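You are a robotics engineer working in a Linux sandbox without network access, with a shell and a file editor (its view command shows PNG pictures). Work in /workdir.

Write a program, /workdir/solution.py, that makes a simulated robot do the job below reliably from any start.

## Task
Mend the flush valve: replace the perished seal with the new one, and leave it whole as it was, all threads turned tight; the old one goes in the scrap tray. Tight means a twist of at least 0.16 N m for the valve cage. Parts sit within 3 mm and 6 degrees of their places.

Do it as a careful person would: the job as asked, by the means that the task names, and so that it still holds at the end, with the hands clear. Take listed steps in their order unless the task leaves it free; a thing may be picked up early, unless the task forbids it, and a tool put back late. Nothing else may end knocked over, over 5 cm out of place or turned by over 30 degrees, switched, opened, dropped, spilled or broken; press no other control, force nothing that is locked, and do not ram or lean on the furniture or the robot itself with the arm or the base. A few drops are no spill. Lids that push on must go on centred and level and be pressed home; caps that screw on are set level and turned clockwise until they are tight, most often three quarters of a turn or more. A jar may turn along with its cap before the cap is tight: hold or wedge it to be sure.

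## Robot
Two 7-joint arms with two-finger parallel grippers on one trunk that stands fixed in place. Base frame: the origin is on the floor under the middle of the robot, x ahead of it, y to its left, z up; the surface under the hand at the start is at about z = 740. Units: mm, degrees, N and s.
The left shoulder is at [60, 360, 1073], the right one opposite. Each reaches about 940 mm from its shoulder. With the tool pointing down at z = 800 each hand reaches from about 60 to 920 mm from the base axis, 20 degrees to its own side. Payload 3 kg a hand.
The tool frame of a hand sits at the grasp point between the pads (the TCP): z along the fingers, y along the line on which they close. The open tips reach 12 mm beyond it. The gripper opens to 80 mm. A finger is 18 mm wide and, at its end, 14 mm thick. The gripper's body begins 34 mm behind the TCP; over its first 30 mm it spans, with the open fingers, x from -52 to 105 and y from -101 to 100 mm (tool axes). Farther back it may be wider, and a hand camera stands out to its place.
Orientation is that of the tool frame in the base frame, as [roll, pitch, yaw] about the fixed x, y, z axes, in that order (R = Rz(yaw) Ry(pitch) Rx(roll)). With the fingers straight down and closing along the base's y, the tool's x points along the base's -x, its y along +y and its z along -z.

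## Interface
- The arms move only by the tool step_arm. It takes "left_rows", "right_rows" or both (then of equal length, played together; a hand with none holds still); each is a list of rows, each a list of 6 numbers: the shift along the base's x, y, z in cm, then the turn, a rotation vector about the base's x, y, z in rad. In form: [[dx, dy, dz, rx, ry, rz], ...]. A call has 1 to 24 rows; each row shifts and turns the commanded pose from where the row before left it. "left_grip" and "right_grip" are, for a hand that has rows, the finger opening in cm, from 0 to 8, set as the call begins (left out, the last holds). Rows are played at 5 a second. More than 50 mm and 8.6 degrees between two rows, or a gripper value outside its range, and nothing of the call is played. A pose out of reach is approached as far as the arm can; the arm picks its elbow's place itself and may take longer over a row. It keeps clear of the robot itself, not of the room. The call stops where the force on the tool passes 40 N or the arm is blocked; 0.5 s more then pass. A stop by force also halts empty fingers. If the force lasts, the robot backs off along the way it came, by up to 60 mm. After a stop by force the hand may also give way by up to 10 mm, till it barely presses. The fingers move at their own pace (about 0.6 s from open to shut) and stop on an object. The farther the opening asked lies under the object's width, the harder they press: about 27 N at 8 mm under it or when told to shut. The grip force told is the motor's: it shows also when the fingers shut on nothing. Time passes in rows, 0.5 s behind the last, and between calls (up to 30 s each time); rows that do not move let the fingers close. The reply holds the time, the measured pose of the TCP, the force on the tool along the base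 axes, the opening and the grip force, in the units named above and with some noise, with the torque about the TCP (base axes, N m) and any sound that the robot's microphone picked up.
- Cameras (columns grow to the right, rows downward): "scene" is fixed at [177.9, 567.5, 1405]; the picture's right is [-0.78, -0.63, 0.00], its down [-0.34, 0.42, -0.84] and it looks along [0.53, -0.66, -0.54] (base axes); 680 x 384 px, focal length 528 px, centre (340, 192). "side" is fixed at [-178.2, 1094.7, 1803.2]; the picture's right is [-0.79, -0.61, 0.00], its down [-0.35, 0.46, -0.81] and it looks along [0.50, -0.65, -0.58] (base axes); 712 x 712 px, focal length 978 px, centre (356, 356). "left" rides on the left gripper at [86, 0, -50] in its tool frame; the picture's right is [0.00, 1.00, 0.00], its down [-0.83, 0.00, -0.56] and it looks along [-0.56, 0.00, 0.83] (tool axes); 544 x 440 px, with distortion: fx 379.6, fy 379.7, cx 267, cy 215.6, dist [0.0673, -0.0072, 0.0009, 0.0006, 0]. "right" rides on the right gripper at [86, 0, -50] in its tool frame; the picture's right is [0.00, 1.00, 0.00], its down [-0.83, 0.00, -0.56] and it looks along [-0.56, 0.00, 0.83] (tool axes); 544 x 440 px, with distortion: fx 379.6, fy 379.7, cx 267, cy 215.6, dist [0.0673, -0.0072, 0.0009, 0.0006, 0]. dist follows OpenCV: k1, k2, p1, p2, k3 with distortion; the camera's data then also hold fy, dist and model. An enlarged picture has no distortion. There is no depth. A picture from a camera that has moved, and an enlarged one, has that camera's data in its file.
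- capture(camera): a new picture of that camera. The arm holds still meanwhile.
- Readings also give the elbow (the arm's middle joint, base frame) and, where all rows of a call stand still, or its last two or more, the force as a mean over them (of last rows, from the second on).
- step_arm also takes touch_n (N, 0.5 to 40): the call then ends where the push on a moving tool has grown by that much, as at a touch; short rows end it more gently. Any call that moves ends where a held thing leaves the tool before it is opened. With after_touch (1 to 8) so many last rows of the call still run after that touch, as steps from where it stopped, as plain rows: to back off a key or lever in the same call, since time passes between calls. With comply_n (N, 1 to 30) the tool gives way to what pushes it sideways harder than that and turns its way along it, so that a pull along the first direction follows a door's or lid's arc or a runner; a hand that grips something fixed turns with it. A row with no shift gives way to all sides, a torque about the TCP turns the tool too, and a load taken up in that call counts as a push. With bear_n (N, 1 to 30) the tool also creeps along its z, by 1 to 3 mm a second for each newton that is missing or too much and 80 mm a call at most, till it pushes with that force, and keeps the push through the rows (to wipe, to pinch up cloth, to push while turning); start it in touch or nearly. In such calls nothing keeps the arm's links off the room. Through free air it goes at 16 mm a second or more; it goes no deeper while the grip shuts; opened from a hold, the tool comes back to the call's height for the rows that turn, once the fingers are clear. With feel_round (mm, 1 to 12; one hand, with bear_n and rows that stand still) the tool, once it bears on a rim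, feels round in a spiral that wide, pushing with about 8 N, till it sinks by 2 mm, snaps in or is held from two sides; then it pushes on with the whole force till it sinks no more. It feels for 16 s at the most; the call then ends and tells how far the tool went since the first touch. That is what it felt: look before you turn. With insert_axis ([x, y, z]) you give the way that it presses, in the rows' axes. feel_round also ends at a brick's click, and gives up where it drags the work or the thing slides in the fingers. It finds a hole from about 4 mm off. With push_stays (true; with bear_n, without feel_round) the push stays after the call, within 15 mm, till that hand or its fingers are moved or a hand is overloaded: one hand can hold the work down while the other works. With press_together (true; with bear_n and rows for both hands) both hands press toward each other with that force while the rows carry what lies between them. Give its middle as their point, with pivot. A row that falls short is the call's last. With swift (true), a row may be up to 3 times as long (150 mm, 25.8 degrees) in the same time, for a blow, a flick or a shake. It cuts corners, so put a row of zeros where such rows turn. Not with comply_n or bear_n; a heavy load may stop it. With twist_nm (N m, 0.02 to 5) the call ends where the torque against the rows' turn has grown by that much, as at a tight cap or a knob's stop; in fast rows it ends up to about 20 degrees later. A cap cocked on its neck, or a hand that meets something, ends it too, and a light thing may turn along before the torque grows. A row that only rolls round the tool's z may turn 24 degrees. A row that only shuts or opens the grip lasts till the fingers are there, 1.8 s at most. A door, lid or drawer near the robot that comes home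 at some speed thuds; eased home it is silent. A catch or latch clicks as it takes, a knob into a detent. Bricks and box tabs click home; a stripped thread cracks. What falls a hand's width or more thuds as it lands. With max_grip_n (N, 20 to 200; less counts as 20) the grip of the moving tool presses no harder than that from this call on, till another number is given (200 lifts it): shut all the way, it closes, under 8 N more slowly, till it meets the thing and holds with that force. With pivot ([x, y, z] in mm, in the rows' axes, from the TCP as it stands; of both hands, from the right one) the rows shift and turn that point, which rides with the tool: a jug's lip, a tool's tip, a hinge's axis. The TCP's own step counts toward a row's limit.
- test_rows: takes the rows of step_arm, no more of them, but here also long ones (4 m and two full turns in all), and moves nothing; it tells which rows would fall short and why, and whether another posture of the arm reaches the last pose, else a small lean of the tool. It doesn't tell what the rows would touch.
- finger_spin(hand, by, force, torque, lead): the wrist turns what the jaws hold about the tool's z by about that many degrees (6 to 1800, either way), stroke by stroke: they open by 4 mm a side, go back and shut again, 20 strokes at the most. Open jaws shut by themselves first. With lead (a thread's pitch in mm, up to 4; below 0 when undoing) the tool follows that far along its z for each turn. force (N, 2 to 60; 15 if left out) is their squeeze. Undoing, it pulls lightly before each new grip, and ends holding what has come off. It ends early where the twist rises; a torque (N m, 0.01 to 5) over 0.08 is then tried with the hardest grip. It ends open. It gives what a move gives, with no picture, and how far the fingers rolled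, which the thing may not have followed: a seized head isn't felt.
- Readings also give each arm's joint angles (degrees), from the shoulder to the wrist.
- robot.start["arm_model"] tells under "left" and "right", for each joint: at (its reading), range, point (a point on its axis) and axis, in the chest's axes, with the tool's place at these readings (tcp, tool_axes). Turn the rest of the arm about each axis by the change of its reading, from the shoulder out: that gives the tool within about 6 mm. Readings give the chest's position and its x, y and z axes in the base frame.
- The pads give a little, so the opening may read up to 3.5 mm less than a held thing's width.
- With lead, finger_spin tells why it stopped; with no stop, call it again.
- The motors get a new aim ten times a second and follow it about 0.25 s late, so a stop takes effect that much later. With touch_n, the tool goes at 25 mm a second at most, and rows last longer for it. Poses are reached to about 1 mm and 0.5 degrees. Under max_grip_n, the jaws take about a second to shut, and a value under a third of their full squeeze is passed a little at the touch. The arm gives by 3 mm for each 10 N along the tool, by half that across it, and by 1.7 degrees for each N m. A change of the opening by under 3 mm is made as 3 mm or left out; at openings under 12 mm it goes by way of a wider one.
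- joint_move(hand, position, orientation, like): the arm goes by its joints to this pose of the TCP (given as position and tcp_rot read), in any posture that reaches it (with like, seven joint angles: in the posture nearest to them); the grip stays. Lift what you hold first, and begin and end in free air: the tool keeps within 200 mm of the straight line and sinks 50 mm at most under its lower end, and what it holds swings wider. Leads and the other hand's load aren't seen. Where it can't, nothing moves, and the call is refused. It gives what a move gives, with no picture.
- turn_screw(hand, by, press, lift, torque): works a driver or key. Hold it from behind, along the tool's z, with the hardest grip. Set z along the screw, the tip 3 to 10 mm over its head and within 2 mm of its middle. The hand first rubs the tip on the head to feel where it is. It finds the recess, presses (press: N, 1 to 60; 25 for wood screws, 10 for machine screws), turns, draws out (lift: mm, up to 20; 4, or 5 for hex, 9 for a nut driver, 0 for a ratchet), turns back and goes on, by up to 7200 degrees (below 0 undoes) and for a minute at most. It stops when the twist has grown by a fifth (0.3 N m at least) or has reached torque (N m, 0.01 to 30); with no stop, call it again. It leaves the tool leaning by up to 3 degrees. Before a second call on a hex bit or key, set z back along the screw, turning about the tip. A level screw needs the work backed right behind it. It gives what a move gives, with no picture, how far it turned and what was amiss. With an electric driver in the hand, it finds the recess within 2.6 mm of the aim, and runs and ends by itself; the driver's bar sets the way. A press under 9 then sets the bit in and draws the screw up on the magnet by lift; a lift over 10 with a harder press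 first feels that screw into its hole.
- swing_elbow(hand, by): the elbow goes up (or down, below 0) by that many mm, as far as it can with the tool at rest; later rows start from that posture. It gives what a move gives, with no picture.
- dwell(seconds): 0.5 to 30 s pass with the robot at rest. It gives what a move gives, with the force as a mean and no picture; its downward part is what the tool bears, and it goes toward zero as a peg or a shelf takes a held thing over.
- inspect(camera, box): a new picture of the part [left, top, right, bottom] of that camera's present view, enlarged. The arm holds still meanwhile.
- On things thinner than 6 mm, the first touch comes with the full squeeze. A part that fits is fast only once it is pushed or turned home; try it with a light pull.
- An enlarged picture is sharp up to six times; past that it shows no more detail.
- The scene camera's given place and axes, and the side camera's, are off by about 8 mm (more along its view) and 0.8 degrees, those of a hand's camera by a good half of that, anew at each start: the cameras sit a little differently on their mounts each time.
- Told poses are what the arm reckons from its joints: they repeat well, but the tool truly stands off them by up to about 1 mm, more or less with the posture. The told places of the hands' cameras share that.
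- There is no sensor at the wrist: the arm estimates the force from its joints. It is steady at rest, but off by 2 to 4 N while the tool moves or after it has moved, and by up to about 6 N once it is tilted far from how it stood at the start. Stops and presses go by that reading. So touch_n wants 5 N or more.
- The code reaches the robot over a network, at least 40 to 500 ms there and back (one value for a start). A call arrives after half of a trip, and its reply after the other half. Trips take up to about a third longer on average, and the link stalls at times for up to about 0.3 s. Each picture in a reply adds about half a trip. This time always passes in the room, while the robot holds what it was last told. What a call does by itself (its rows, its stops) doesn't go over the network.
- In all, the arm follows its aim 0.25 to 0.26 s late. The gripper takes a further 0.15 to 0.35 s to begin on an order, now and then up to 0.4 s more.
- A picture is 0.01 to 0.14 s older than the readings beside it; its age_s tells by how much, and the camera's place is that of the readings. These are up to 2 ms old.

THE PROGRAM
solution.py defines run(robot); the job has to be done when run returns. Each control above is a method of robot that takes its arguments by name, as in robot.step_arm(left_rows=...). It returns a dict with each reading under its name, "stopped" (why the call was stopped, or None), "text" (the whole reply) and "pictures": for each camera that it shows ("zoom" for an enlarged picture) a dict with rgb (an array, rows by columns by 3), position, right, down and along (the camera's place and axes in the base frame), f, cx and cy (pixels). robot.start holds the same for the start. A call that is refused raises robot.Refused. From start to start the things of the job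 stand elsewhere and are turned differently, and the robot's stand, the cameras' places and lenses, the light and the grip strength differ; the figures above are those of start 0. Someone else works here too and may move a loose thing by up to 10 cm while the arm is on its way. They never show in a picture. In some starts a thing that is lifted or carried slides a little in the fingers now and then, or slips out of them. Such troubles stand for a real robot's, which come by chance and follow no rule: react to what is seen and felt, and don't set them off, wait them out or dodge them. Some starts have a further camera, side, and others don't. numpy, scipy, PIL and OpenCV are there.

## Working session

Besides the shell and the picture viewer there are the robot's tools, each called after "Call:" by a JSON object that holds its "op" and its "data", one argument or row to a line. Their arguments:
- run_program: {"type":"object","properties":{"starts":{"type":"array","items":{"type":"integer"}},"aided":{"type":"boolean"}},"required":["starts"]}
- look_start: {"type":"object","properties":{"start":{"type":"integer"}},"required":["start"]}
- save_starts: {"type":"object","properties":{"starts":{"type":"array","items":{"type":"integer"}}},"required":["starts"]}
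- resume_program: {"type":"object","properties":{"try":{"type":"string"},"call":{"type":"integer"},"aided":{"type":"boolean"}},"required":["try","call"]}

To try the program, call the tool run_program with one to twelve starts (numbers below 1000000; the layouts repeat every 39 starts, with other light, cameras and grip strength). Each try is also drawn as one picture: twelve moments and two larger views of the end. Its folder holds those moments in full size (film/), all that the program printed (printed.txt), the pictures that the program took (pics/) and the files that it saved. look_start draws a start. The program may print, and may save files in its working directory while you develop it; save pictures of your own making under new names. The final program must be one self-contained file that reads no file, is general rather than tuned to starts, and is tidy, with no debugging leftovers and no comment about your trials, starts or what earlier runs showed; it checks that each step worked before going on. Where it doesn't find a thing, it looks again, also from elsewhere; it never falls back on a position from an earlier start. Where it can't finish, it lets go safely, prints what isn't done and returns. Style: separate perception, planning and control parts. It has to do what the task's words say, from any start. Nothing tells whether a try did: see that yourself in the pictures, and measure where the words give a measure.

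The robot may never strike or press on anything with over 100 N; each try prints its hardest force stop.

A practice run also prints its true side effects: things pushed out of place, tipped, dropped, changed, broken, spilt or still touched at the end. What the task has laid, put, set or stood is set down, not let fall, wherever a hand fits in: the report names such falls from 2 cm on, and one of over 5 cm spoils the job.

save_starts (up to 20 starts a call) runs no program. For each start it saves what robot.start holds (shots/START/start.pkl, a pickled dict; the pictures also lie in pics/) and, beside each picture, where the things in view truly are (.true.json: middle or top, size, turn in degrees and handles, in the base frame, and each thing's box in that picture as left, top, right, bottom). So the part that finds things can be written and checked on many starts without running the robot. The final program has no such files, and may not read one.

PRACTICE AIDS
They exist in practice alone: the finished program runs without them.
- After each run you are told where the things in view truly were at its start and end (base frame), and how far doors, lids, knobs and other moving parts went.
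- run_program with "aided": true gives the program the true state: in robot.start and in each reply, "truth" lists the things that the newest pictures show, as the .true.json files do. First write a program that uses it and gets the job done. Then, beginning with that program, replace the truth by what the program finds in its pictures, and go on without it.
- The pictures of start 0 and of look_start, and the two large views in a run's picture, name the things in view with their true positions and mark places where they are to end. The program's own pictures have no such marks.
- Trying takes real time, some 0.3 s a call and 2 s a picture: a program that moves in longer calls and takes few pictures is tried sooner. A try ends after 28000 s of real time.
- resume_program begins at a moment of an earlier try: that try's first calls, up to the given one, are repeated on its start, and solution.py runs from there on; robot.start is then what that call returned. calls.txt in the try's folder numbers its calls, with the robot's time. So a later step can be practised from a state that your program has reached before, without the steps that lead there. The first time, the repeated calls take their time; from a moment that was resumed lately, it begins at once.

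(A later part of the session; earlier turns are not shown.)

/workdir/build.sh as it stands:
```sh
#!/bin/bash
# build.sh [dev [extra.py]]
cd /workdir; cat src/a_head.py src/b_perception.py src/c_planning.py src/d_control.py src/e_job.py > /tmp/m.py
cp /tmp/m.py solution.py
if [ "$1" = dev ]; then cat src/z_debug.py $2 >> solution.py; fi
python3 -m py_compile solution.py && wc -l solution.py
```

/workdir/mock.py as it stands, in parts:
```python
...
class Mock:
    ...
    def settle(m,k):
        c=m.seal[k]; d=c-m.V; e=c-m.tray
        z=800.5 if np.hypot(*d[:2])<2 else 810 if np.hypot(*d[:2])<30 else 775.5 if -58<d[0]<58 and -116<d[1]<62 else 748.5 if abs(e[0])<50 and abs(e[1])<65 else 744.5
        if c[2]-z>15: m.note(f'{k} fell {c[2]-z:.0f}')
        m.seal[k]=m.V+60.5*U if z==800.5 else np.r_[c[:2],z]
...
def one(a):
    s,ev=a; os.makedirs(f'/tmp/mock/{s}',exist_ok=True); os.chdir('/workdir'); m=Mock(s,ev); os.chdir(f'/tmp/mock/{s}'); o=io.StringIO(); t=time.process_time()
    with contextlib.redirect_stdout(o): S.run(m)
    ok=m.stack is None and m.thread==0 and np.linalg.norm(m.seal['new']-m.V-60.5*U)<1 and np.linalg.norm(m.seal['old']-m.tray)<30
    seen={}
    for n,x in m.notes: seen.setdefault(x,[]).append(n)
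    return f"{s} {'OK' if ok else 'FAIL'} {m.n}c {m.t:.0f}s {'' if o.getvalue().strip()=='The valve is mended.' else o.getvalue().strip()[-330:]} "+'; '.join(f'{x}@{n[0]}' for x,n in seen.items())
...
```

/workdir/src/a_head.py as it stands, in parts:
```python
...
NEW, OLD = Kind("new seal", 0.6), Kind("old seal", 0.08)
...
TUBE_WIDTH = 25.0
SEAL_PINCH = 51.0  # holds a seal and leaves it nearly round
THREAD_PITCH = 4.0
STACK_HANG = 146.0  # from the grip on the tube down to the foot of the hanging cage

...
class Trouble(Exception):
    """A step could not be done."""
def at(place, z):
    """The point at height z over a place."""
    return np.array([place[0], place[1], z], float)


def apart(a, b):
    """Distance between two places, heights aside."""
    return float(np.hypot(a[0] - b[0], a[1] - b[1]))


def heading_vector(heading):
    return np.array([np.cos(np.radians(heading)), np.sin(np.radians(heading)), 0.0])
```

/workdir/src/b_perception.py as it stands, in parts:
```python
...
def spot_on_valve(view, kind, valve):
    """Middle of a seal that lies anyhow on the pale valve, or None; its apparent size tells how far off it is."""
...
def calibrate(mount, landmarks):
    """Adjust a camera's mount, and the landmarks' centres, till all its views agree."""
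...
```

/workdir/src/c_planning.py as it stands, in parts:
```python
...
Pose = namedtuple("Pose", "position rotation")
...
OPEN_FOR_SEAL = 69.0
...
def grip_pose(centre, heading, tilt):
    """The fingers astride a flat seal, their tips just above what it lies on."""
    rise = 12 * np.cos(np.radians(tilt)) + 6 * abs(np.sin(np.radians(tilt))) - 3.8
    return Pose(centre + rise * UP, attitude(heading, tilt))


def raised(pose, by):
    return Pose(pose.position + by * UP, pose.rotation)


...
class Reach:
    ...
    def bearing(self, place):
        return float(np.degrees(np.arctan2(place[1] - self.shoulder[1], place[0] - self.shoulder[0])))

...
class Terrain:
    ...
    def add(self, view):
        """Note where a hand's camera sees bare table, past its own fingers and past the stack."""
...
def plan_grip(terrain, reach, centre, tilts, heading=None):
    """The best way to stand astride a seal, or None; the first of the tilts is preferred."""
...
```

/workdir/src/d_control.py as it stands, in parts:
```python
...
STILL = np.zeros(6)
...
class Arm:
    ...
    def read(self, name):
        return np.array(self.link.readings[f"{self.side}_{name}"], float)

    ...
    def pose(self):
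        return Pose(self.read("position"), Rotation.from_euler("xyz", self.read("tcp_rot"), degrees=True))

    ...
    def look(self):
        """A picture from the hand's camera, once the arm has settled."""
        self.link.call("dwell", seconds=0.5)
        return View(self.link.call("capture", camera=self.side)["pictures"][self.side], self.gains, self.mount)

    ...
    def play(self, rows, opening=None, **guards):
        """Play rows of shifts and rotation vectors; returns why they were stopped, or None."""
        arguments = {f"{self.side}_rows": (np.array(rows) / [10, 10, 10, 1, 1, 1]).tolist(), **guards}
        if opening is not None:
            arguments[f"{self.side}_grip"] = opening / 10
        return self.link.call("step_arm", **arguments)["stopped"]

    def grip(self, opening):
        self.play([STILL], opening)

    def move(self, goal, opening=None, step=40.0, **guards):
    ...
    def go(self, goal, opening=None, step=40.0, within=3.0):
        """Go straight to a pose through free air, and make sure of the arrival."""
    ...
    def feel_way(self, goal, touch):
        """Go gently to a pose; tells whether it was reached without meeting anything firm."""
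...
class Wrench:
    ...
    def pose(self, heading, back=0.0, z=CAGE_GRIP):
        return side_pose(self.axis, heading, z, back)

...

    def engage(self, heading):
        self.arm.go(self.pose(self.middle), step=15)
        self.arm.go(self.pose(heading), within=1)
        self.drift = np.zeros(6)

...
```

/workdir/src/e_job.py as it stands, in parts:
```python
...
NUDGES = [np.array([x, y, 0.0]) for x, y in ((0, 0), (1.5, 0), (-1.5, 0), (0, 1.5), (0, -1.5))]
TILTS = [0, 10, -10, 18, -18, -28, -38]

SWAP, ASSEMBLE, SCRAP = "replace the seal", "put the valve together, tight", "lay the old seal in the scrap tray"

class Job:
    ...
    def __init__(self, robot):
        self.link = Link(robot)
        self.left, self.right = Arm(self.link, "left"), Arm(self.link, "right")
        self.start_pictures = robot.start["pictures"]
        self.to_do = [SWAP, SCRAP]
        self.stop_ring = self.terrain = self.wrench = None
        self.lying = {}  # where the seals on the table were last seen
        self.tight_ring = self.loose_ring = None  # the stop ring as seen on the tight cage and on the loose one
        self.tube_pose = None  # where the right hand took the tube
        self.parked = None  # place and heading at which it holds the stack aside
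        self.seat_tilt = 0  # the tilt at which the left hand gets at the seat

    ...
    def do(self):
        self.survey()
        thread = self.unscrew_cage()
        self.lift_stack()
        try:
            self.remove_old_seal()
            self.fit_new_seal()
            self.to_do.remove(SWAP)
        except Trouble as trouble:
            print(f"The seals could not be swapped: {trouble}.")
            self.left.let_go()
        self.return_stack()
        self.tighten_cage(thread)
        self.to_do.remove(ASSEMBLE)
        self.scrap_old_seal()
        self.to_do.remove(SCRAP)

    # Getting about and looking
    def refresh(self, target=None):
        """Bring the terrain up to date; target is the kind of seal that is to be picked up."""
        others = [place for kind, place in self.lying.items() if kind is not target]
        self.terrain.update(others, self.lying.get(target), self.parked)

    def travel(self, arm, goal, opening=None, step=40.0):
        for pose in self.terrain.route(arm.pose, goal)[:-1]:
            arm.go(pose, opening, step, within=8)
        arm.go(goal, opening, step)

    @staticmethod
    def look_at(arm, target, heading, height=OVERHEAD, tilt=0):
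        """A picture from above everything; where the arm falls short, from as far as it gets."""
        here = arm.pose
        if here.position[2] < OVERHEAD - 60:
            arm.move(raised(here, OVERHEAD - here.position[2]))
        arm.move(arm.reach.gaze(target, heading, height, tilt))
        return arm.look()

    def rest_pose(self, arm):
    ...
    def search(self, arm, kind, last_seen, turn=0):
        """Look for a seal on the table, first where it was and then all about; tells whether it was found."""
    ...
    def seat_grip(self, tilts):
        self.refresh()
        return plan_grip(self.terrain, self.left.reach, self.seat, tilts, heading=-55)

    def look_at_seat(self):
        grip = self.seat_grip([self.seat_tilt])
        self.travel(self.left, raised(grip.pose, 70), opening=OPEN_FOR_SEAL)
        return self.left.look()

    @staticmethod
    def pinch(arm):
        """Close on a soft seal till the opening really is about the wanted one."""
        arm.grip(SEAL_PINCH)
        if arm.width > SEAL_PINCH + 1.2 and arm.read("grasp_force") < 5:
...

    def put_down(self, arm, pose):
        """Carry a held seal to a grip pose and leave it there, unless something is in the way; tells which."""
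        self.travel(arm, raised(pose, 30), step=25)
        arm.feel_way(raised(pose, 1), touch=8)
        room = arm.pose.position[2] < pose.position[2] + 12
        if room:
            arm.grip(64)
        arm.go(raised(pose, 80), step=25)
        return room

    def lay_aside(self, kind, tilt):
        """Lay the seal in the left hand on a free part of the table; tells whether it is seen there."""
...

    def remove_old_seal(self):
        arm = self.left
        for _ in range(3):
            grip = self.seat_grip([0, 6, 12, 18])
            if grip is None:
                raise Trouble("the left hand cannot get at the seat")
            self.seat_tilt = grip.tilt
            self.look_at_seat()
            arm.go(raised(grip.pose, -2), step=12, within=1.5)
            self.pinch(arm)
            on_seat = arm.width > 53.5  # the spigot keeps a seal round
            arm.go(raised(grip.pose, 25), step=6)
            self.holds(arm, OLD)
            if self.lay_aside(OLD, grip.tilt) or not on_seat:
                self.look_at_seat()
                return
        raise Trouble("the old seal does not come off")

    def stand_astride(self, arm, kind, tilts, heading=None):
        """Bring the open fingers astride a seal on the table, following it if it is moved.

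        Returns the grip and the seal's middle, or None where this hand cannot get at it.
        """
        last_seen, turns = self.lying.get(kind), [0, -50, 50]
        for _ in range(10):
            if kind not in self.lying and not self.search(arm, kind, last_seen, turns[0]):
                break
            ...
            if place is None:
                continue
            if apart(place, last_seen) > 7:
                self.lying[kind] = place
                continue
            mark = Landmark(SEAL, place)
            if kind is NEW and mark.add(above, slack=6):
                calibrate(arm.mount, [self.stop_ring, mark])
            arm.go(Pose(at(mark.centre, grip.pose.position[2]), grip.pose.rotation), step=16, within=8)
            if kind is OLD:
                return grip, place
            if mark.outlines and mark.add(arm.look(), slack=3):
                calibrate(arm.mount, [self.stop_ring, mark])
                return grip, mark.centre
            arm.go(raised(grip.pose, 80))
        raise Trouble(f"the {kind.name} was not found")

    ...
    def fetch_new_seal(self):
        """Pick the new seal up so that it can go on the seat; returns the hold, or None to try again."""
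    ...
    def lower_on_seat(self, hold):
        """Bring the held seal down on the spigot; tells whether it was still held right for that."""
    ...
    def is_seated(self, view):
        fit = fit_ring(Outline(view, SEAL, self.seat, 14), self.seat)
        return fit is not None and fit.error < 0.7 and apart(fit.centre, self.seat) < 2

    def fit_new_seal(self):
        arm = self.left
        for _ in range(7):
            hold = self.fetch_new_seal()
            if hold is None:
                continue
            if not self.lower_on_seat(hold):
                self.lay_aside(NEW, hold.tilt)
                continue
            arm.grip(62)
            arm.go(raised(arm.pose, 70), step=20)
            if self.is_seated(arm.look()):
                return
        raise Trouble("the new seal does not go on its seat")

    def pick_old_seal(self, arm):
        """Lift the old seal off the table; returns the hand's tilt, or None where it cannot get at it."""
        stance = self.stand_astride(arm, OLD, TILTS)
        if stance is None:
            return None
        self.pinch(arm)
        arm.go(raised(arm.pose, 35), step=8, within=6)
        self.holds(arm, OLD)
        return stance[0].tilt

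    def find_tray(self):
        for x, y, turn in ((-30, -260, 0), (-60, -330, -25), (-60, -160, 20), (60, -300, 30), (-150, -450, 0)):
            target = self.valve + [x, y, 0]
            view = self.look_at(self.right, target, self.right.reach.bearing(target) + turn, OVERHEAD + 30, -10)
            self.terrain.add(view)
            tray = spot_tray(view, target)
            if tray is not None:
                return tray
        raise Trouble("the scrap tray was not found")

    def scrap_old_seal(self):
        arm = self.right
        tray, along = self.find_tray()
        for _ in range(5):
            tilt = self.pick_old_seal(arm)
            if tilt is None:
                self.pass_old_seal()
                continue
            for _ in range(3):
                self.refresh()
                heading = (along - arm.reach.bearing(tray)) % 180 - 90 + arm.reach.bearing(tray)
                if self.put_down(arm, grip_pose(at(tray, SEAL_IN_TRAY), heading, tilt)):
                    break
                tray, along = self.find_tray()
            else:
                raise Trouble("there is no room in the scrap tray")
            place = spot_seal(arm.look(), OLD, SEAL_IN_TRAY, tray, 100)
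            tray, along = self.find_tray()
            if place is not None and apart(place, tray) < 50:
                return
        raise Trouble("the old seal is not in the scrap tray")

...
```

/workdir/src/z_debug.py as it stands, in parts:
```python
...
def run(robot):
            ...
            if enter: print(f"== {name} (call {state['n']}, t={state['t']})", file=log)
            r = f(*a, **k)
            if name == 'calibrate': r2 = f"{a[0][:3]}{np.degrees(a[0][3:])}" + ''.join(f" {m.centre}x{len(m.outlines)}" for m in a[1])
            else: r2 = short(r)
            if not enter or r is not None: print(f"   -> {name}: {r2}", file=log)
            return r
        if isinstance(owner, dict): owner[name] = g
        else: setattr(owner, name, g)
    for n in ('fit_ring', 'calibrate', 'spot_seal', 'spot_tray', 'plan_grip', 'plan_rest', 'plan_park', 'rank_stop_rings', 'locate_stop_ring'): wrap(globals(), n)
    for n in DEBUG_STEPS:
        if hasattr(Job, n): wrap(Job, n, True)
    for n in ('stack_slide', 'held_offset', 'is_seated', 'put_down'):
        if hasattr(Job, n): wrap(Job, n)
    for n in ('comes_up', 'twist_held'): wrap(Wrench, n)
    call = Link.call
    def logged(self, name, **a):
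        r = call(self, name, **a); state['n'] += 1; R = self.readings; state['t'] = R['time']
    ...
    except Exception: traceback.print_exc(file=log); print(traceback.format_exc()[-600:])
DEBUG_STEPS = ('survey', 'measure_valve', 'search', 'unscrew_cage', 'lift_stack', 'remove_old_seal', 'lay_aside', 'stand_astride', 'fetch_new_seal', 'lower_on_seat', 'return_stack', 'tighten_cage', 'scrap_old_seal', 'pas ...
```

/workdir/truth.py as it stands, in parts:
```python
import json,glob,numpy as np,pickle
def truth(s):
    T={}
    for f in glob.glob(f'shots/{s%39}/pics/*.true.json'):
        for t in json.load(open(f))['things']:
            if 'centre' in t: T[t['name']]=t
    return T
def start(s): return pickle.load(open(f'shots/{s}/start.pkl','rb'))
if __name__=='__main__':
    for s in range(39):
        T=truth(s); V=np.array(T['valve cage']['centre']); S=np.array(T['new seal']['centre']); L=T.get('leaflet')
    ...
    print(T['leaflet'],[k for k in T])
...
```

View /tmp/a.png

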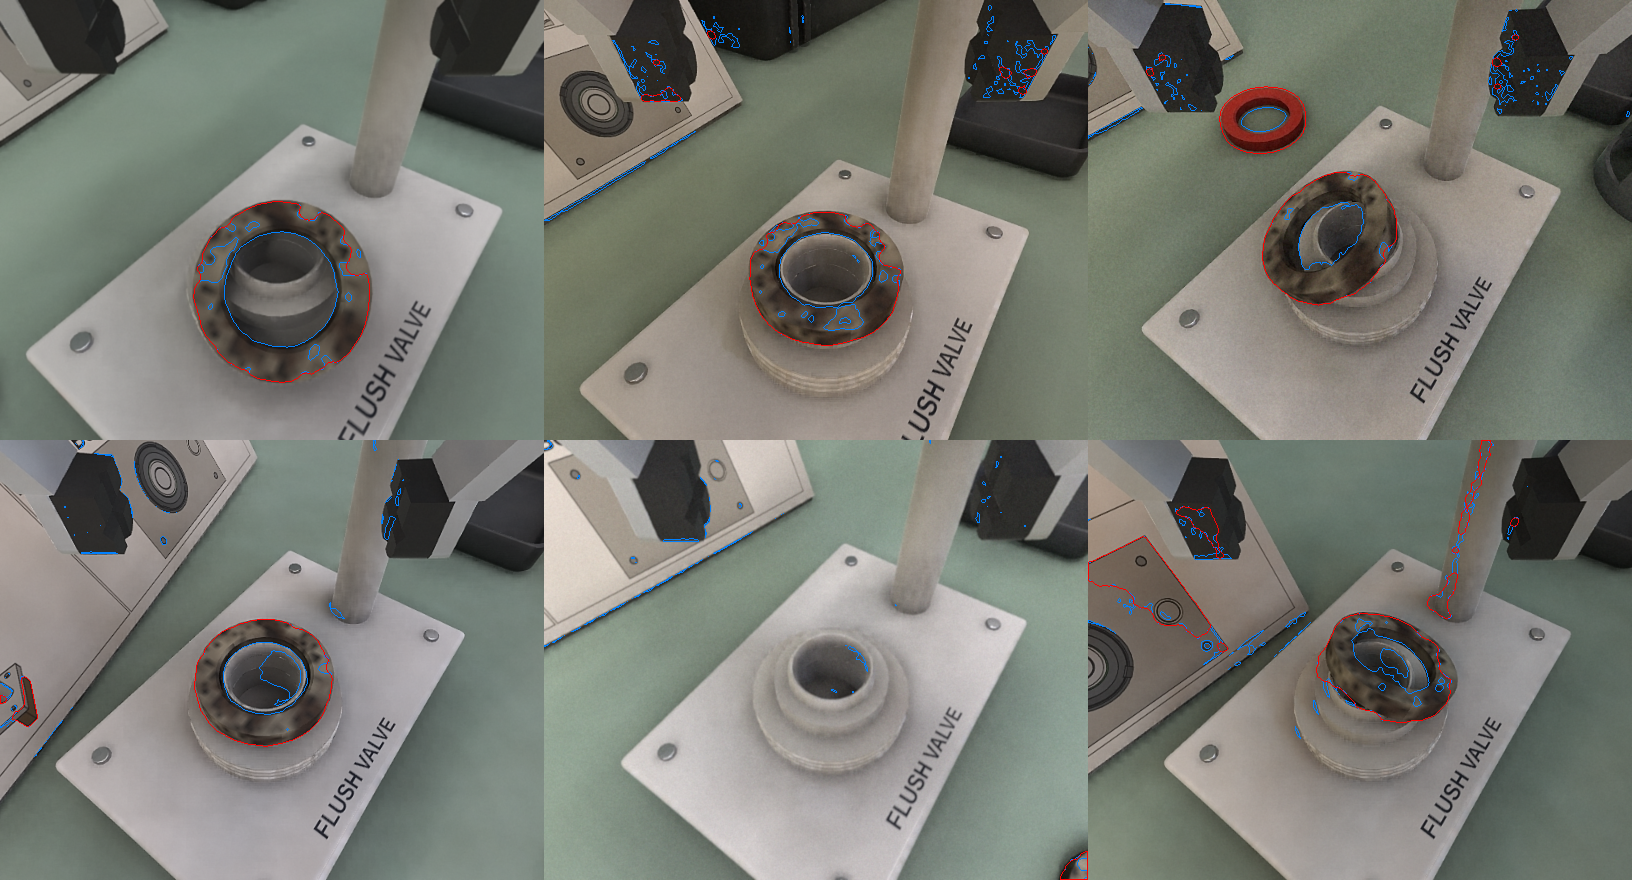

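```bash
cd /workdir && python3 - <<'E'
def sub(p, pairs):
    s=open(p).read()
    for a,b in pairs:
        assert s.count(a)==1,(p,a,s.count(a))
        s=s.replace(a,b)
    open(p,'w').write(s)
def between(p,a,b):
    s=open(p).read(); i=s.index(a); return s[i:s.index(b,i)]
sub('src/a_head.py',[("SEAL_PINCH = 51.0  # holds a seal and leaves it nearly round\n","SEAL_PINCH = 51.0  # holds a seal and leaves it nearly round\nSEAL_SQUEEZE = 37.0  # holds it firmly enough to be felt\n")])
sub('src/c_planning.py',[("+ 6 * abs(np.sin","+ 9 * abs(np.sin")])
sub('src/d_control.py',[("""    def grip(self, opening):
        self.play([STILL], opening)
""","""    def grip(self, opening, most=200):
        self.play([STILL], opening, max_grip_n=most)

    def feels_seal(self):
        \"\"\"Whether a squeezed seal pushes back on the fingers.\"\"\"
        return self.width > SEAL_SQUEEZE - 6 and self.read("grasp_force") > 2
""")])
J='src/e_job.py'
sub(J,[
('SWAP, ASSEMBLE, SCRAP = "replace the seal", "put the valve together, tight", "lay the old seal in the scrap tray"',
 'REMOVE, FIT = "take the old seal out", "put the new seal in"\nASSEMBLE, SCRAP = "put the valve together, tight", "lay the old seal in the scrap tray"'),
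("self.to_do = [SWAP, SCRAP]","self.to_do = [REMOVE, FIT, SCRAP]"),
("""            self.remove_old_seal()
            self.fit_new_seal()
            self.to_do.remove(SWAP)
""","""            self.remove_old_seal()
            self.to_do.remove(REMOVE)
            self.fit_new_seal()
            self.to_do.remove(FIT)
"""),
("""        self.scrap_old_seal()
        self.to_do.remove(SCRAP)
""","""        if REMOVE not in self.to_do:
            self.scrap_old_seal()
            self.to_do.remove(SCRAP)
"""),
(between(J,"    def look_at_seat","    @staticmethod\n    def pinch"),'''    def look_at_seat(self):
        grip = self.seat_grip(VALVE_TILTS)
        if grip is None:
            raise Trouble("the left hand cannot get at the seat")
        self.seat_tilt = grip.tilt
        self.travel(self.left, raised(grip.pose, 75), opening=OPEN_FOR_SEAL)
        return self.left.look()

'''),
(between(J,"    @staticmethod\n    def holds","    def put_down"),""),
(between(J,"    def remove_old_seal","    def stand_astride"),'''    def lift_off_valve(self, kind, place):
        """Take a seal from where it lies on the valve to the table; tells whether it is seen there."""
        arm, heading = self.left, SEAT_HEADING
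        if apart(place, self.seat) < 8:
            place = self.seat
        else:
            heading = nearest_parallel(np.degrees(np.arctan2(*(place - self.seat)[1::-1])), heading)
        self.refresh()
        grip = plan_grip(self.terrain, arm.reach, place, VALVE_TILTS, heading, least_margin=0)
        if grip is None:
            raise Trouble(f"the left hand cannot get at the {kind.name} on the valve")
        self.travel(arm, raised(grip.pose, 22), opening=OPEN_FOR_SEAL, step=25)
        arm.feel_way(raised(grip.pose, -6), touch=8)
        arm.grip(SEAL_SQUEEZE, most=20)
        arm.go(raised(arm.pose, 21), step=3)
        return arm.feels_seal() and self.lay_aside(kind, grip.tilt)

    def remove_old_seal(self):
        self.look_at_seat()
        place = self.seat
        for _ in range(6):
            if self.lift_off_valve(OLD, place):
                return
            place = spot_on_valve(self.look_at_seat(), OLD, self.valve)
            if place is None and self.search(self.left, OLD, self.valve - [100, 0, 0]):
                return
            place = self.seat if place is None else place
        raise Trouble("the old seal does not come off")

'''),
("""            arm.go(Pose(at(mark.centre, grip.pose.position[2]), grip.pose.rotation), step=16, within=8)
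            if kind is OLD:
                return grip, place
            if mark.outlines and mark.add(arm.look(), slack=3):
                calibrate(arm.mount, [self.stop_ring, mark])
                return grip, mark.centre
            arm.go(raised(grip.pose, 80))
""","""            down = Pose(at(mark.centre, grip.pose.position[2]), grip.pose.rotation)
            arm.go(raised(down, 16), step=16)
            if arm.feel_way(down, touch=7):
                if kind is OLD:
                    return grip, place
                if mark.outlines and mark.add(arm.look(), slack=3):
                    calibrate(arm.mount, [self.stop_ring, mark])
                    return grip, mark.centre
            arm.go(raised(down, 80))
"""),
(between(J,"    def fit_new_seal","    def find_tray"),'''    def fit_new_seal(self):
        arm = self.left
        for _ in range(10):
            if NEW not in self.lying:
                view = self.look_at_seat()
                if self.is_seated(view):
                    return
                place = spot_on_valve(view, NEW, self.valve)
                if place is not None:
                    self.lift_off_valve(NEW, place)
                    continue
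            hold = self.fetch_new_seal()
            if hold is None:
                continue
            if self.lower_on_seat(hold):
                arm.grip(62)
                arm.go(raised(arm.pose, 40), step=20)
            else:
                self.lay_aside(NEW, hold.tilt)
        raise Trouble("the new seal does not go on its seat")

    def pick_old_seal(self, arm):
        """Lift the old seal off the table; returns the hand's tilt, or None where it cannot get at it."""
        for _ in range(4):
            stance = self.stand_astride(arm, OLD, TILTS)
            if stance is None:
                return None
            arm.grip(SEAL_SQUEEZE)
            arm.go(raised(arm.pose, 18), step=6, within=6)
            if arm.feels_seal():
                return stance[0].tilt
            arm.grip(OPEN_FOR_SEAL)
            self.lying[OLD] = stance[1]
        raise Trouble("the old seal slips from the fingers")

'''),
("return plan_grip(self.terrain, self.left.reach, self.seat, tilts, heading=-55)","return plan_grip(self.terrain, self.left.reach, self.seat, tilts, SEAT_HEADING)"),
("TILTS = [0, 10, -10, 18, -18, -28, -38]\n","TILTS = [0, 10, -10, 18, -18, -28, -38]\nVALVE_TILTS, SEAT_HEADING = [0, 6, 12, 18], -55\n"),
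("heading = (along - arm.reach.bearing(tray)) % 180 - 90 + arm.reach.bearing(tray)","heading = nearest_parallel(along + 90, arm.reach.bearing(tray))"),
(", heading, least_margin=0)",", heading)"),
])
sub('src/a_head.py',[("""np.sin(np.radians(heading)), 0.0])
""","""np.sin(np.radians(heading)), 0.0])


def nearest_parallel(heading, to):
    \"\"\"The heading or its opposite, whichever is nearer to another one.\"\"\"
    return (heading - to + 90) % 180 - 90 + to
""")])
s=open('src/z_debug.py').read()
s=s.replace("'spot_tray',","'spot_tray', 'spot_on_valve',").replace("'lay_aside', ","'lay_aside', 'lift_off_valve', 'pick_old_seal', ")
open('src/z_debug.py','w').write(s)
E
./build.sh dev; cat mock.py
```

```text
1480 solution.py
"""Offline stand-in for the robot: perfect moves, simple renderer, crude contacts. mock.py [-e EVENT] starts..."""
import sys,os,time,io,contextlib,importlib.util
import numpy as np,cv2
from scipy.spatial.transform import Rotation as Ro
from truth import truth,start
from kin import Kin
spec=importlib.util.spec_from_file_location('sol','/workdir/solution.py'); S=importlib.util.module_from_spec(spec); spec.loader.exec_module(S)
U=np.array([0,0,1.])
LEAF={0:(1039,16,-91),12:(1021,110,-89),13:(1068,161,-92),21:(953,150,-88),23:(921,65,-93),24:(940,-26,-90),26:(980,172,-85),29:(1074,23,-77),33:(921,-48,-101),6:(911,233,-96),7:(1047,-21,-87)}
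class Refused(Exception): pass
class Mock:
    Refused=Refused
    def __init__(m,s,events=()):
        m.s=s; m.rng=np.random.default_rng(s); st=start(s%39); T=truth(s); m.events=list(events); m.notes=[]
        m.V=np.r_[T['stop ring']['centre'][:2],740.]; m.leaf=T.get('leaflet') or (lambda l:dict(centre=[l[0],l[1],873],yaw=l[2]))(LEAF.get(s%39,(m.V[0]+290,m.V[1]+60,-90)))
        m.seal={'new':np.r_[T['new seal']['centre'][:2],744.5],'old':m.V+60.5*U}; m.tray=m.V+[-25,-270,0]
        m.thread=0.; m.stack=None; m.t=0; m.n=0; m.moment=0; m.stackslid=0
        m.p={h:np.array(st[h+'_position'],float) for h in('left','right')}; m.R={h:Ro.from_euler('xyz',st[h+'_tcp_rot'],degrees=True) for h in m.p}
        m.w={h:80. for h in m.p}; m.held={h:None for h in m.p}; m.off={}; m.wr={'left':0,'right':0}
        m.kin={h:Kin(st,h) for h in m.p}; m.reach={h:S.Reach(np.add(st['chest position'],st['arm_model'][h]['point'][0])) for h in m.p}
        m.mount={h:np.r_[m.rng.normal(0,[2.5,2.5,4]),np.radians(m.rng.normal(0,.3,3))] for h in m.p}
        m.cam=st['pictures']['left']; K=np.array([[m.cam['f'],0,m.cam['cx']],[0,m.cam['fy'],m.cam['cy']],[0,0,1]])
        px=np.stack(np.meshgrid(np.arange(544.),np.arange(440.)),-1).reshape(-1,1,2); f=cv2.undistortPoints(px,K,np.array(m.cam['dist']))[:,0]
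        m.rays=np.c_[f,np.ones(len(f))].astype(np.float32)
        m.start=dict(st); m.start['pictures']=dict(st['pictures'],left=m.render('left'),right=m.render('right'))
    def note(m,x):
        if not m.notes or m.notes[-1][1]!=x: m.notes.append((m.n,x))
    def solids(m):
        V=m.V; L=[('box',V+[-58,-116,0],V+[58,62,31],(225,215,210)),('cyl',V+23.5*U,34,0,47,(215,208,200)),('cyl',V+28*U,28,0,56,(215,208,200)),('cyl',V+31.5*U,18.5,12,63,(215,208,200)),('cyl',V+[0,-80,73.5],11,0,147,(200,192,185))]
        t=m.tray
        L+=[('box',t+a,t+b,(45,43,46)) for a,b in(([-50,-65,0],[50,65,4]),([-50,-65,0],[-47,65,25]),([47,-65,0],[50,65,25]),([-50,-65,0],[50,-62,25]),([-50,62,0],[50,65,25]))]
        L+=[('box',V+[200,-560,0],V+[400,-220,170],(40,60,130))]
        if m.stack is None: foot=V+(32+min(m.thread,540)/90)*U; tube=V+53*U
        else: tube=m.stack; foot=tube-35*U; foot[2]=max(foot[2],778 if np.hypot(*(tube-V)[:2])<20 else 740)
        L+=[('cyl',foot+4*U,38.5,34,8,(110,108,110),'stack'),('cyl',foot+45*U,31,0,10,(115,112,112),'stack'),('cyl',foot+70*U,27.5,0,48,(115,112,112),'stack'),('cyl',foot+102*U,20.7,13,16,(55,135,60),'stack'),('cyl',tube+70*U,12.5,0,114,(215,200,185),'stack'),('cyl',tube+133.5*U,20,0,13,(150,150,155),'stack')]
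        for k,c in(('new',(205,50,40)),('old',(105,82,60))):
            A=np.eye(3)
            for h in m.p:
                if m.held[h]==k: y=m.R[h].apply([0,1,0]); A=A+np.outer(y,y)*(55.8/(m.w[h]+.3)-1)
            L.append(('cyl',m.seal[k],27.9,19,9,c,k,A))
        return L
    def render(m,h):
        R=m.R[h].as_matrix(); ax=R@np.array([[0,1,0],[-.83,0,-.56],[-.56,0,.83]]).T; ax/=np.linalg.norm(ax,axis=0); pos=m.p[h]+R@[86,0,-50]
        o=(pos+ax@m.mount[h][:3]); d=m.rays@(ax@Ro.from_rotvec(m.mount[h][3:]).as_matrix()).T.astype(np.float32)
        with np.errstate(all='ignore'):
            t=(740-o[2])/d[:,2]; t[t<0]=1e9; P=o+d*t[:,None]; on=(P[:,0]>m.V[0]-400)&(P[:,0]<m.V[0]+450)&(abs(P[:,1])<800)
            col=np.where(on[:,None],np.float32([140,160,135]),np.float32([130,125,130])); t[~on]=1e9
            def put(tt,ok,c,idx=slice(None)):
                ok=ok&(tt>0)&(tt<t[idx]); i=np.arange(len(t))[idx][ok]; t[i]=tt[ok]; col[i]=c
            if m.leaf:
                c=np.array(m.leaf['centre'],float); a=np.radians(m.leaf['yaw']); e1=np.array([np.cos(a),np.sin(a),0]); b=np.cross(U,e1); e2=b*.5+U*.866; n=np.cross(e1,e2)
                tt=((c-o)@n)/(d@n); Q=o+d*tt[:,None]-c; put(tt,(abs(Q@e1)<215)&(abs(Q@e2)<152),(225,212,200)); m.leafax=(c,e1,e2,n)
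            for s in m.solids():
                if s[0]=='box':
                    a,b=(s[1]-o)/d,(s[2]-o)/d; t0=np.minimum(a,b).max(1); put(t0,t0<np.maximum(a,b).min(1),s[3])
                else:
                    c,R0,r0,H,k=s[1:6]; A=s[7] if len(s)>7 else np.eye(3); oo=A@(o-c); v=c-o
                    idx=np.nonzero((d@v)**2>(v@v-R0**2-H*H/4-100)*(d*d).sum(1))[0]; dd=d[idx]@A.T
                    for z in(H/2,-H/2):
                        tt=(z-oo[2])/dd[:,2]; rr=np.hypot(oo[0]+dd[:,0]*tt,oo[1]+dd[:,1]*tt); put(tt,(rr<R0)&(rr>=r0+.5*(r0>0)),k,idx)
                    for r,sg,hh in((R0,-1,H/2),(r0,1,H/2-.5)):
                        a=(dd[:,:2]**2).sum(1); b=dd[:,:2]@oo[:2]; tt=(-b+sg*np.sqrt(b*b-a*(oo[:2]@oo[:2]-r*r)))/a; put(tt,abs(oo[2]+dd[:,2]*tt)<hh,np.array(k)*.85,idx)
        im=col.reshape(440,544,3); g=int(m.w[h]/2*4.5); im[345:,max(267-g-75,0):267-g]=50; im[345:,267+g:267+g+75]=50
        im=np.clip(cv2.GaussianBlur(im,(0,0),.7)+m.rng.normal(0,2,im.shape),0,255).astype(np.uint8)
        if os.environ.get('PICS'): cv2.imwrite(f'/tmp/mock/{m.s}_{m.n:03d}_{h}.png',im[::-1,::-1,::-1])
        return dict(m.cam,rgb=im,position=pos,right=ax[:,0],down=ax[:,1],along=ax[:,2])
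    def reply(m,stopped=None,**k):
        m.n+=1; r={'time':round(m.t,1),'stopped':stopped,'text':stopped or '','pictures':{},**k}
        for h in m.p:
            import warnings
            with warnings.catch_warnings():
                warnings.simplefilter('ignore'); e=m.R[h].as_euler('xyz',degrees=True)
            r.update({h+'_position':m.p[h].round(1).tolist(),h+'_tcp_rot':e.tolist(),h+'_force':[0,0,0],h+'_moment':[0,0,m.moment],h+'_width':round(m.w[h],1),h+'_grasp_force':27 if m.held[h] else 0,h+'_joint angles':[0]*6+[m.q7(h)]})
        return r
    def q7(m,h):
        y=m.R[h].apply([0,1,0]); a=(np.degrees(np.arctan2(-y[0],y[1]))-m.reach[h].bearing(m.p[h]))*(1 if h=='left' else -1)
        if m.R[h].apply(U)[2]>-.5: m.wr[h]=0; return 0
        m.wr[h]=m.wr[h]+(a-m.wr[h]+180)%360-180
        if not -205<m.wr[h]<116: m.note(h+' WRIST LIMIT')
        return m.wr[h]
    def capture(m,camera): m.t+=.3; return m.reply(pictures={camera:m.render(camera)})
    def dwell(m,seconds): m.t+=seconds; return m.reply()
    def joint_move(m,hand,position,orientation,like):
        R=Ro.from_euler('xyz',orientation,degrees=True)
        if m.kin[hand].ik(np.array(position),R.as_matrix(),like) is None: m.note('IK?')
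        m.p[hand],m.R[hand]=np.array(position),R; m.t+=3.5; m.collide(hand); return m.reply()
    def settle(m,k):
        c=m.seal[k]; d=c-m.V; e=c-m.tray
        z=800.5 if np.hypot(*d[:2])<2 else 810 if np.hypot(*d[:2])<30 else 775.5 if -58<d[0]<58 and -116<d[1]<62 else 748.5 if abs(e[0])<50 and abs(e[1])<65 else 744.5
        if c[2]-z>15: m.note(f'{k} fell {c[2]-z:.0f}')
        m.seal[k]=m.V+60.5*U if z==800.5 else np.r_[c[:2],z]
    def setgrip(m,h,w):
        k=m.held[h]
        if k:
            if k in m.seal and w>56: m.held[h]=None; m.settle(k)
            elif k=='cage' and w>56: m.held[h]=None; m.moment=0
            elif k=='tube' and w>26:
                m.held[h]=None
                if np.hypot(*(m.stack-m.V)[:2])<3 and m.stack[2]<815: m.stack=None
                else: m.note('STACK DROPPED')
            else:
                if k in m.seal: m.w[h]=w
                return
        m.w[h]=w; d=m.p[h]-m.V
        if m.stack is None and np.hypot(*d[:2])<8 and 95<d[2]<120 and w<55: m.held[h]='cage'; m.w[h]=54.7
        elif m.stack is None and np.hypot(*d[:2])<8 and 150<d[2]<175 and w<25: m.held[h]='tube'; m.w[h]=24.5; m.stack=m.V+53*U; m.off[h]=m.stack-m.p[h]
        else:
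            for k,c in m.seal.items():
                l=m.R[h].inv().apply(c-m.p[h])
                if w<55 and abs(l[0])<9 and abs(l[1])<8 and 3<l[2]<15:
                    l[1]=0; m.held[h]=k; m.off[h]=l; m.w[h]=55.2 if np.hypot(*(c-m.V)[:2])<3 else w; m.asked=w
    def collide(m,h):
        P=m.p[h]+m.R[h].apply(S.HAND_UNDERSIDE*np.where(S.HAND_UNDERSIDE[:,2:]>-31,[1,1,1],1)+np.where(S.HAND_UNDERSIDE[:,2:]>-31,np.sign(S.HAND_UNDERSIDE[:,1:2])*[0,(m.w[h]-69)/2+1,0],0))
        if P[:,2].min()<739: m.note(f'{h} in table')
        for s in m.solids():
            if s[0]=='box': hit=np.all((P>s[1])&(P<s[2]),axis=1)
            else:
                if len(s)>6 and (s[6]==m.held[h] or s[6]=='stack' and m.held[h] in('cage','tube')): continue
                hit=(np.hypot(*(P-s[1])[:,:2].T)<s[2]-.5)&(abs(P[:,2]-s[1][2])<s[4]/2)
            if hit.any(): m.note(f'{h} HITS {s[0]}{(s[1]-m.V).round()}')
        if m.leaf:
            c,e1,e2,n=m.leafax; Q=P-c; k=(abs(Q@e1)<215)&(abs(Q@e2)<152)
            if k.any() and (Q[k]@n).min()<3 and (Q[k]@n).max()>-30: m.note(f'{h} HITS leaflet')
        o='left' if h=='right' else 'right'; Q=m.p[o]+m.R[o].apply(S.HAND_UNDERSIDE[::5])
        if np.linalg.norm(P[::5,None]-Q,axis=2).min()<15: m.note('HANDS MEET')
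    def happen(m,h):
        for e in list(m.events):
            kind,k=e.split(':')[:2]; arg=[float(x) for x in e.split(':')[2:]]
            if kind=='move' and m.held[h] is None and k in m.seal and m.seal[k][2]<750 and np.linalg.norm(m.p[h]-m.seal[k])<arg[0]: m.seal[k]=m.seal[k]+[*arg[1:],0]
            elif kind=='move' and k=='tray' and m.held[h]=='old' and h=='right': m.tray=m.tray+[*arg[1:],0]
            elif kind=='drop' and m.held[h]==k and m.seal[k][2]>arg[0] and (len(arg)<2 or h=='right'): m.held[h]=None; m.settle(k)
            elif kind=='slide' and m.held[h]==k=='tube' and m.stack[2]>840: m.off[h]=m.off[h]-arg[0]*U
            else: continue
            m.events.remove(e); m.note('event '+e)
    def step_arm(m,left_rows=None,right_rows=None,left_grip=None,right_grip=None,touch_n=None,twist_nm=None,**k):
        h='left' if left_rows else 'right'; rows=np.array(left_rows or right_rows)*[10,10,10,1,1,1]; g=left_grip if h=='left' else right_grip
        if not 1<=len(rows)<=24 or np.linalg.norm(rows[:,:3],axis=1).max()>50 or np.linalg.norm(rows[:,3:],axis=1).max()>np.radians(8.6) or g is not None and not 0<=g<=8: raise Refused('bad rows')
        if g is not None: m.setgrip(h,g*10)
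        m.t+=.8
        for r in np.repeat(rows/4,4,axis=0):
            m.t+=.05; p,R=m.p[h]+r[:3],Ro.from_rotvec(r[3:])*m.R[h]; k=m.held[h]
            if m.reach[h].stretch(S.Pose(p,R))>max(712,m.reach[h].stretch(S.Pose(m.p[h],m.R[h]))): m.note(f'{h} out of reach'); break
            if k=='cage':
                m.thread=min(m.thread+np.degrees(r[5]),560)
                if m.thread<540: p[2]=m.p[h][2]
                if m.thread<0:
                    m.thread=0; m.moment=.6
                    if twist_nm: return m.reply('twist')
            if k=='tube':
                c=p+m.off[h]
                if m.thread<540 and c[2]>813: return m.reply('touch')
                if np.hypot(*(c-m.V)[:2])<20 and c[2]<792.5 and r[2]<0: return m.reply('touch')
                m.stack=c
            if k in m.seal:
                c=p+R.apply(m.off[h]); d=np.hypot(*(c-m.V)[:2])
                if d<30 and r[2]<0 and c[2]<(806 if d>1.5 else 800.4): return m.reply('touch')
                m.seal[k]=c; m.w[h]=55.2 if d<2 and c[2]<805.5 else min(m.w[h],m.asked)
            m.p[h],m.R[h]=p,R; m.collide(h); m.happen(h); m.q7(h)
        return m.reply()
def one(a):
    s,ev=a; os.makedirs(f'/tmp/mock/{s}',exist_ok=True); os.chdir('/workdir'); m=Mock(s,ev); os.chdir(f'/tmp/mock/{s}'); o=io.StringIO(); t=time.process_time()
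    with contextlib.redirect_stdout(o): S.run(m)
    ok=m.stack is None and m.thread==0 and np.linalg.norm(m.seal['new']-m.V-60.5*U)<1 and np.linalg.norm(m.seal['old']-m.tray)<30
    seen={}
    for n,x in m.notes: seen.setdefault(x,[]).append(n)
    return f"{s} {'OK' if ok else 'FAIL'} {m.n}c {m.t:.0f}s {'' if o.getvalue().strip()=='The valve is mended.' else o.getvalue().strip()[-330:]} "+'; '.join(f'{x}@{n[0]}' for x,n in seen.items())
if __name__=='__main__':
    a=sys.argv[1:]; ev=[x for x in a if ':' in x]; ss=[int(x) for x in a if ':' not in x] or range(39)
    from multiprocessing import Pool
    cv2.setNumThreads(1)
    with Pool(os.cpu_count(),maxtasksperchild=1) as P:
        for r in P.imap(one,[(s,ev) for s in ss]): print(r,flush=True)
```

```bash
cd /workdir && cat > ed.py <<'E'
def sub(p, pairs):
    s=open(p).read()
    for a,b in pairs:
        assert s.count(a)==1,(p,a,s.count(a))
        s=s.replace(a,b)
    open(p,'w').write(s)
def between(p,a,b):
    s=open(p).read(); i=s.index(a); return s[i:s.index(b,i)]
A,B,C,D,J=['src/'+n+'.py' for n in ('a_head','b_perception','c_planning','d_control','e_job')]
E
python3 - <<'E'
from ed import *
sub(J,[(between(J,"    def look_at_seat","    @staticmethod\n    def pinch"),'''    def look_at_seat(self):
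        self.travel(self.left, raised(self.seat_grip([self.seat_tilt]).pose, 75), opening=OPEN_FOR_SEAL)
        return self.left.look()

'''),
(between(J,"    def remove_old_seal","    def stand_astride"),'''    def remove_old_seal(self):
        grip = self.seat_grip(VALVE_TILTS)
        if grip is None:
            raise Trouble("the left hand cannot get at the seat")
        self.seat_tilt, place = grip.tilt, self.seat
        for _ in range(6):
            if self.lift_off_valve(OLD, place):
                return
            place = spot_on_valve(self.look_at_seat(), OLD, self.valve)
            if place is None:
                self.search(self.left, OLD, self.valve - [100, 0, 0])
                return
        raise Trouble("the old seal does not come off")

''')])
sub('mock.py',[("3<l[2]<15","0<l[2]<15"),("810 if np.hypot(*d[:2])<30","802 if np.hypot(*d[:2])<30"),
("        m.seal[k]=m.V+60.5*U if z==800.5","        if z==802: c=m.V+d*max(1,14/np.hypot(*d[:2]))\n        m.seal[k]=m.V+60.5*U if z==800.5"),
("elif kind=='drop' and m.held[h]==k and","elif kind=='askew' and m.held[h]==k and m.seal[k][2]>arg[0] and np.hypot(*(m.seal[k]-m.V)[:2])<5: m.held[h]=None; m.seal[k]=m.seal[k]+[*arg[1:],0]; m.settle(k)\n            elif kind=='drop' and m.held[h]==k and")])
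E
./build.sh dev; export OMP_NUM_THREADS=1 OPENBLAS_NUM_THREADS=1; nproc; time python3 mock.py 2>&1 | cut -c1-200
```

```text
1478 solution.py
1
0 OK 201c 353s  left HITS cyl[ 0.  0. 28.]@86
1 OK 201c 353s  left HITS cyl[ 0.  0. 28.]@86
2 OK 201c 352s  left HITS cyl[ 0.  0. 28.]@86
3 OK 201c 354s  left HITS cyl[ 0.  0. 28.]@86
4 OK 201c 352s  left HITS cyl[ 0.  0. 28.]@86
5 OK 200c 351s  left HITS cyl[ 0.  0. 28.]@86
6 OK 201c 351s  left HITS cyl[ 0.  0. 28.]@86
7 OK 200c 351s  left HITS cyl[ 0.  0. 28.]@86
8 OK 201c 353s  left HITS cyl[ 0.  0. 28.]@86
9 OK 201c 351s  left HITS cyl[ 0.  0. 28.]@86
10 OK 201c 352s  left HITS cyl[ 0.  0. 28.]@86
11 OK 201c 352s  left HITS cyl[ 0.  0. 28.]@86
12 OK 201c 352s  left HITS cyl[ 0.  0. 28.]@86
13 OK 201c 354s  left HITS cyl[ 0.  0. 28.]@86
14 OK 201c 354s  left HITS cyl[ 0.  0. 28.]@86
15 OK 201c 353s  left HITS cyl[ 0.  0. 28.]@86
16 OK 201c 353s  left HITS cyl[ 0.  0. 28.]@86
17 OK 200c 354s  left HITS cyl[ 0.  0. 28.]@86
18 OK 202c 358s  left HITS cyl[ 0.  0. 28.]@86
19 OK 201c 354s  left HITS cyl[ 0.  0. 28.]@86
20 OK 201c 353s  left HITS cyl[ 0.  0. 28.]@86
21 OK 203c 358s  left HITS cyl[ 0.  0. 28.]@86
22 OK 201c 354s  left HITS cyl[ 0.  0. 28.]@86
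23 OK 203c 356s  left HITS cyl[ 0.  0. 28.]@86
24 OK 201c 351s  left HITS cyl[ 0.  0. 28.]@86
25 OK 201c 353s  left HITS cyl[ 0.  0. 28.]@86
26 OK 201c 353s  left HITS cyl[ 0.  0. 28.]@86
27 OK 201c 352s  left HITS cyl[ 0.  0. 28.]@86
28 OK 201c 353s  left HITS cyl[ 0.  0. 28.]@86
29 OK 200c 351s  left HITS cyl[ 0.  0. 28.]@86
30 OK 201c 352s  left HITS cyl[ 0.  0. 28.]@86
31 OK 201c 352s  left HITS cyl[ 0.  0. 28.]@86
32 OK 201c 353s  left HITS cyl[ 0.  0. 28.]@86
33 OK 201c 353s  left HITS cyl[ 0.  0. 28.]@86
34 OK 201c 354s  left HITS cyl[ 0.  0. 28.]@86
35 OK 201c 354s  left HITS cyl[ 0.  0. 28.]@86
36 OK 201c 352s  left HITS cyl[ 0.  0. 28.]@86
37 OK 201c 353s  left HITS cyl[ 0.  0. 28.]@86
38 OK 201c 353s  left HITS cyl[ 0.  0. 28.]@86
real	6m31.185s
user	12m8.121s
sys	0m30.426s
```

```bash
cd /workdir && sed -i "s/('cyl',V+28\*U,28,0,56/('cyl',V+28*U,22,0,56/" mock.py && export OMP_NUM_THREADS=1 OPENBLAS_NUM_THREADS=1; for ev in "askew:old:808:10:8" "askew:old:808:-12:3 askew:new:790:3:-12" "drop:new:820" "drop:old:760:1 move:tray:0:-60:50" "move:new:150:60:-50 move:old:110:-40:30 slide:tube:6"; do echo "== $ev"; python3 mock.py 0 7 12 23 $ev 2>&1 | cut -c1-260; done
```

```text
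== askew:old:808:10:8
0 OK 209c 365s  left HITS cyl[ 0.  0. 28.]@86; event askew:old:808:10:8@86; left HITS cyl[11.  9. 62.]@86
7 FAIL 153c 296s The seals could not be swapped: the left hand cannot get at the old seal on the valve.
Not done: take the old seal out; put the new seal in; lay the old seal in the scrap tray. left HITS cyl[ 0.  0. 28.]@86; event askew:old:808:10:8@86; left HITS cyl[11.  9. 62.]@86
12 OK 210c 367s  left HITS cyl[ 0.  0. 28.]@86; event askew:old:808:10:8@86; left HITS cyl[11.  9. 62.]@86
23 OK 211c 366s  left HITS cyl[ 0.  0. 28.]@86; event askew:old:808:10:8@86; left HITS cyl[11.  9. 62.]@86
== askew:old:808:-12:3 askew:new:790:3:-12
0 OK 252c 412s  left HITS cyl[ 0.  0. 28.]@86; event askew:old:808:-12:3@86; left HITS cyl[-14.   3.  62.]@86; new fell 25@118; event askew:new:790:3:-12@118
7 OK 248c 407s  left HITS cyl[ 0.  0. 28.]@86; event askew:old:808:-12:3@86; left HITS cyl[-14.   3.  62.]@86; new fell 23@118; event askew:new:790:3:-12@118
12 OK 252c 414s  left HITS cyl[ 0.  0. 28.]@86; event askew:old:808:-12:3@86; left HITS cyl[-14.   3.  62.]@86; new fell 25@118; event askew:new:790:3:-12@118
23 OK 253c 415s  left HITS cyl[ 0.  0. 28.]@86; event askew:old:808:-12:3@86; left HITS cyl[-14.   3.  62.]@86; new fell 103@120; event askew:new:790:3:-12@120
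== drop:new:820
0 OK 234c 387s  left HITS cyl[ 0.  0. 28.]@86; new fell 76@108; event drop:new:820@108
7 OK 224c 375s  left HITS cyl[ 0.  0. 28.]@86; new fell 81@108; event drop:new:820@108
12 OK 234c 388s  left HITS cyl[ 0.  0. 28.]@86; new fell 76@108; event drop:new:820@108; left out of reach@124
23 OK 236c 393s  left HITS cyl[ 0.  0. 28.]@86; new fell 77@110; event drop:new:820@110
== drop:old:760:1 move:tray:0:-60:50
numpy/_core/fromnumeric.py:3860: RuntimeWarning: Mean of empty slice.
  return _methods._mean(a, axis=axis, dtype=dtype,
numpy/_core/_methods.py:144: RuntimeWarning: invalid value encountered in divide
  ret = ret.dtype.type(ret / rcount)
0 OK 243c 399s  left HITS cyl[ 0.  0. 28.]@86; event move:tray:0:-60:50@185; old fell 16@186; event drop:old:760:1@186; right HITS box[-135. -285.    0.]@227
7 OK 237c 393s  left HITS cyl[ 0.  0. 28.]@86; event move:tray:0:-60:50@184; old fell 16@185; event drop:old:760:1@185; HANDS MEET@209
12 OK 243c 400s  left HITS cyl[ 0.  0. 28.]@86; event move:tray:0:-60:50@185; old fell 16@186; event drop:old:760:1@186; right HITS box[-135. -285.    0.]@227
23 OK 245c 404s  left HITS cyl[ 0.  0. 28.]@86; event move:tray:0:-60:50@187; old fell 16@188; event drop:old:760:1@188; HANDS MEET@215
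== move:new:150:60:-50 move:old:110:-40:30 slide:tube:6
0 OK 204c 357s  event slide:tube:6@78; left HITS cyl[ 0.  0. 28.]@86; event move:new:150:60:-50@91; event move:old:110:-40:30@91; left HITS cyl[-112.   16.    4.]@91
7 OK 207c 359s  event move:new:150:60:-50@22; event slide:tube:6@78; left HITS cyl[ 0.  0. 28.]@86; event move:old:110:-40:30@91
12 OK 203c 354s  event slide:tube:6@78; left HITS cyl[ 0.  0. 28.]@86; event move:old:110:-40:30@91; event move:new:150:60:-50@95
23 FAIL 189c 345s The seals could not be swapped: the left hand cannot get at the new seal.
Not done: put the new seal in. event slide:tube:6@78; left HITS cyl[ 0.  0. 28.]@86; event move:old:110:-40:30@91; left HITS cyl[-185.   60.    4.]@91; event move:new:150:60:-50@97
```

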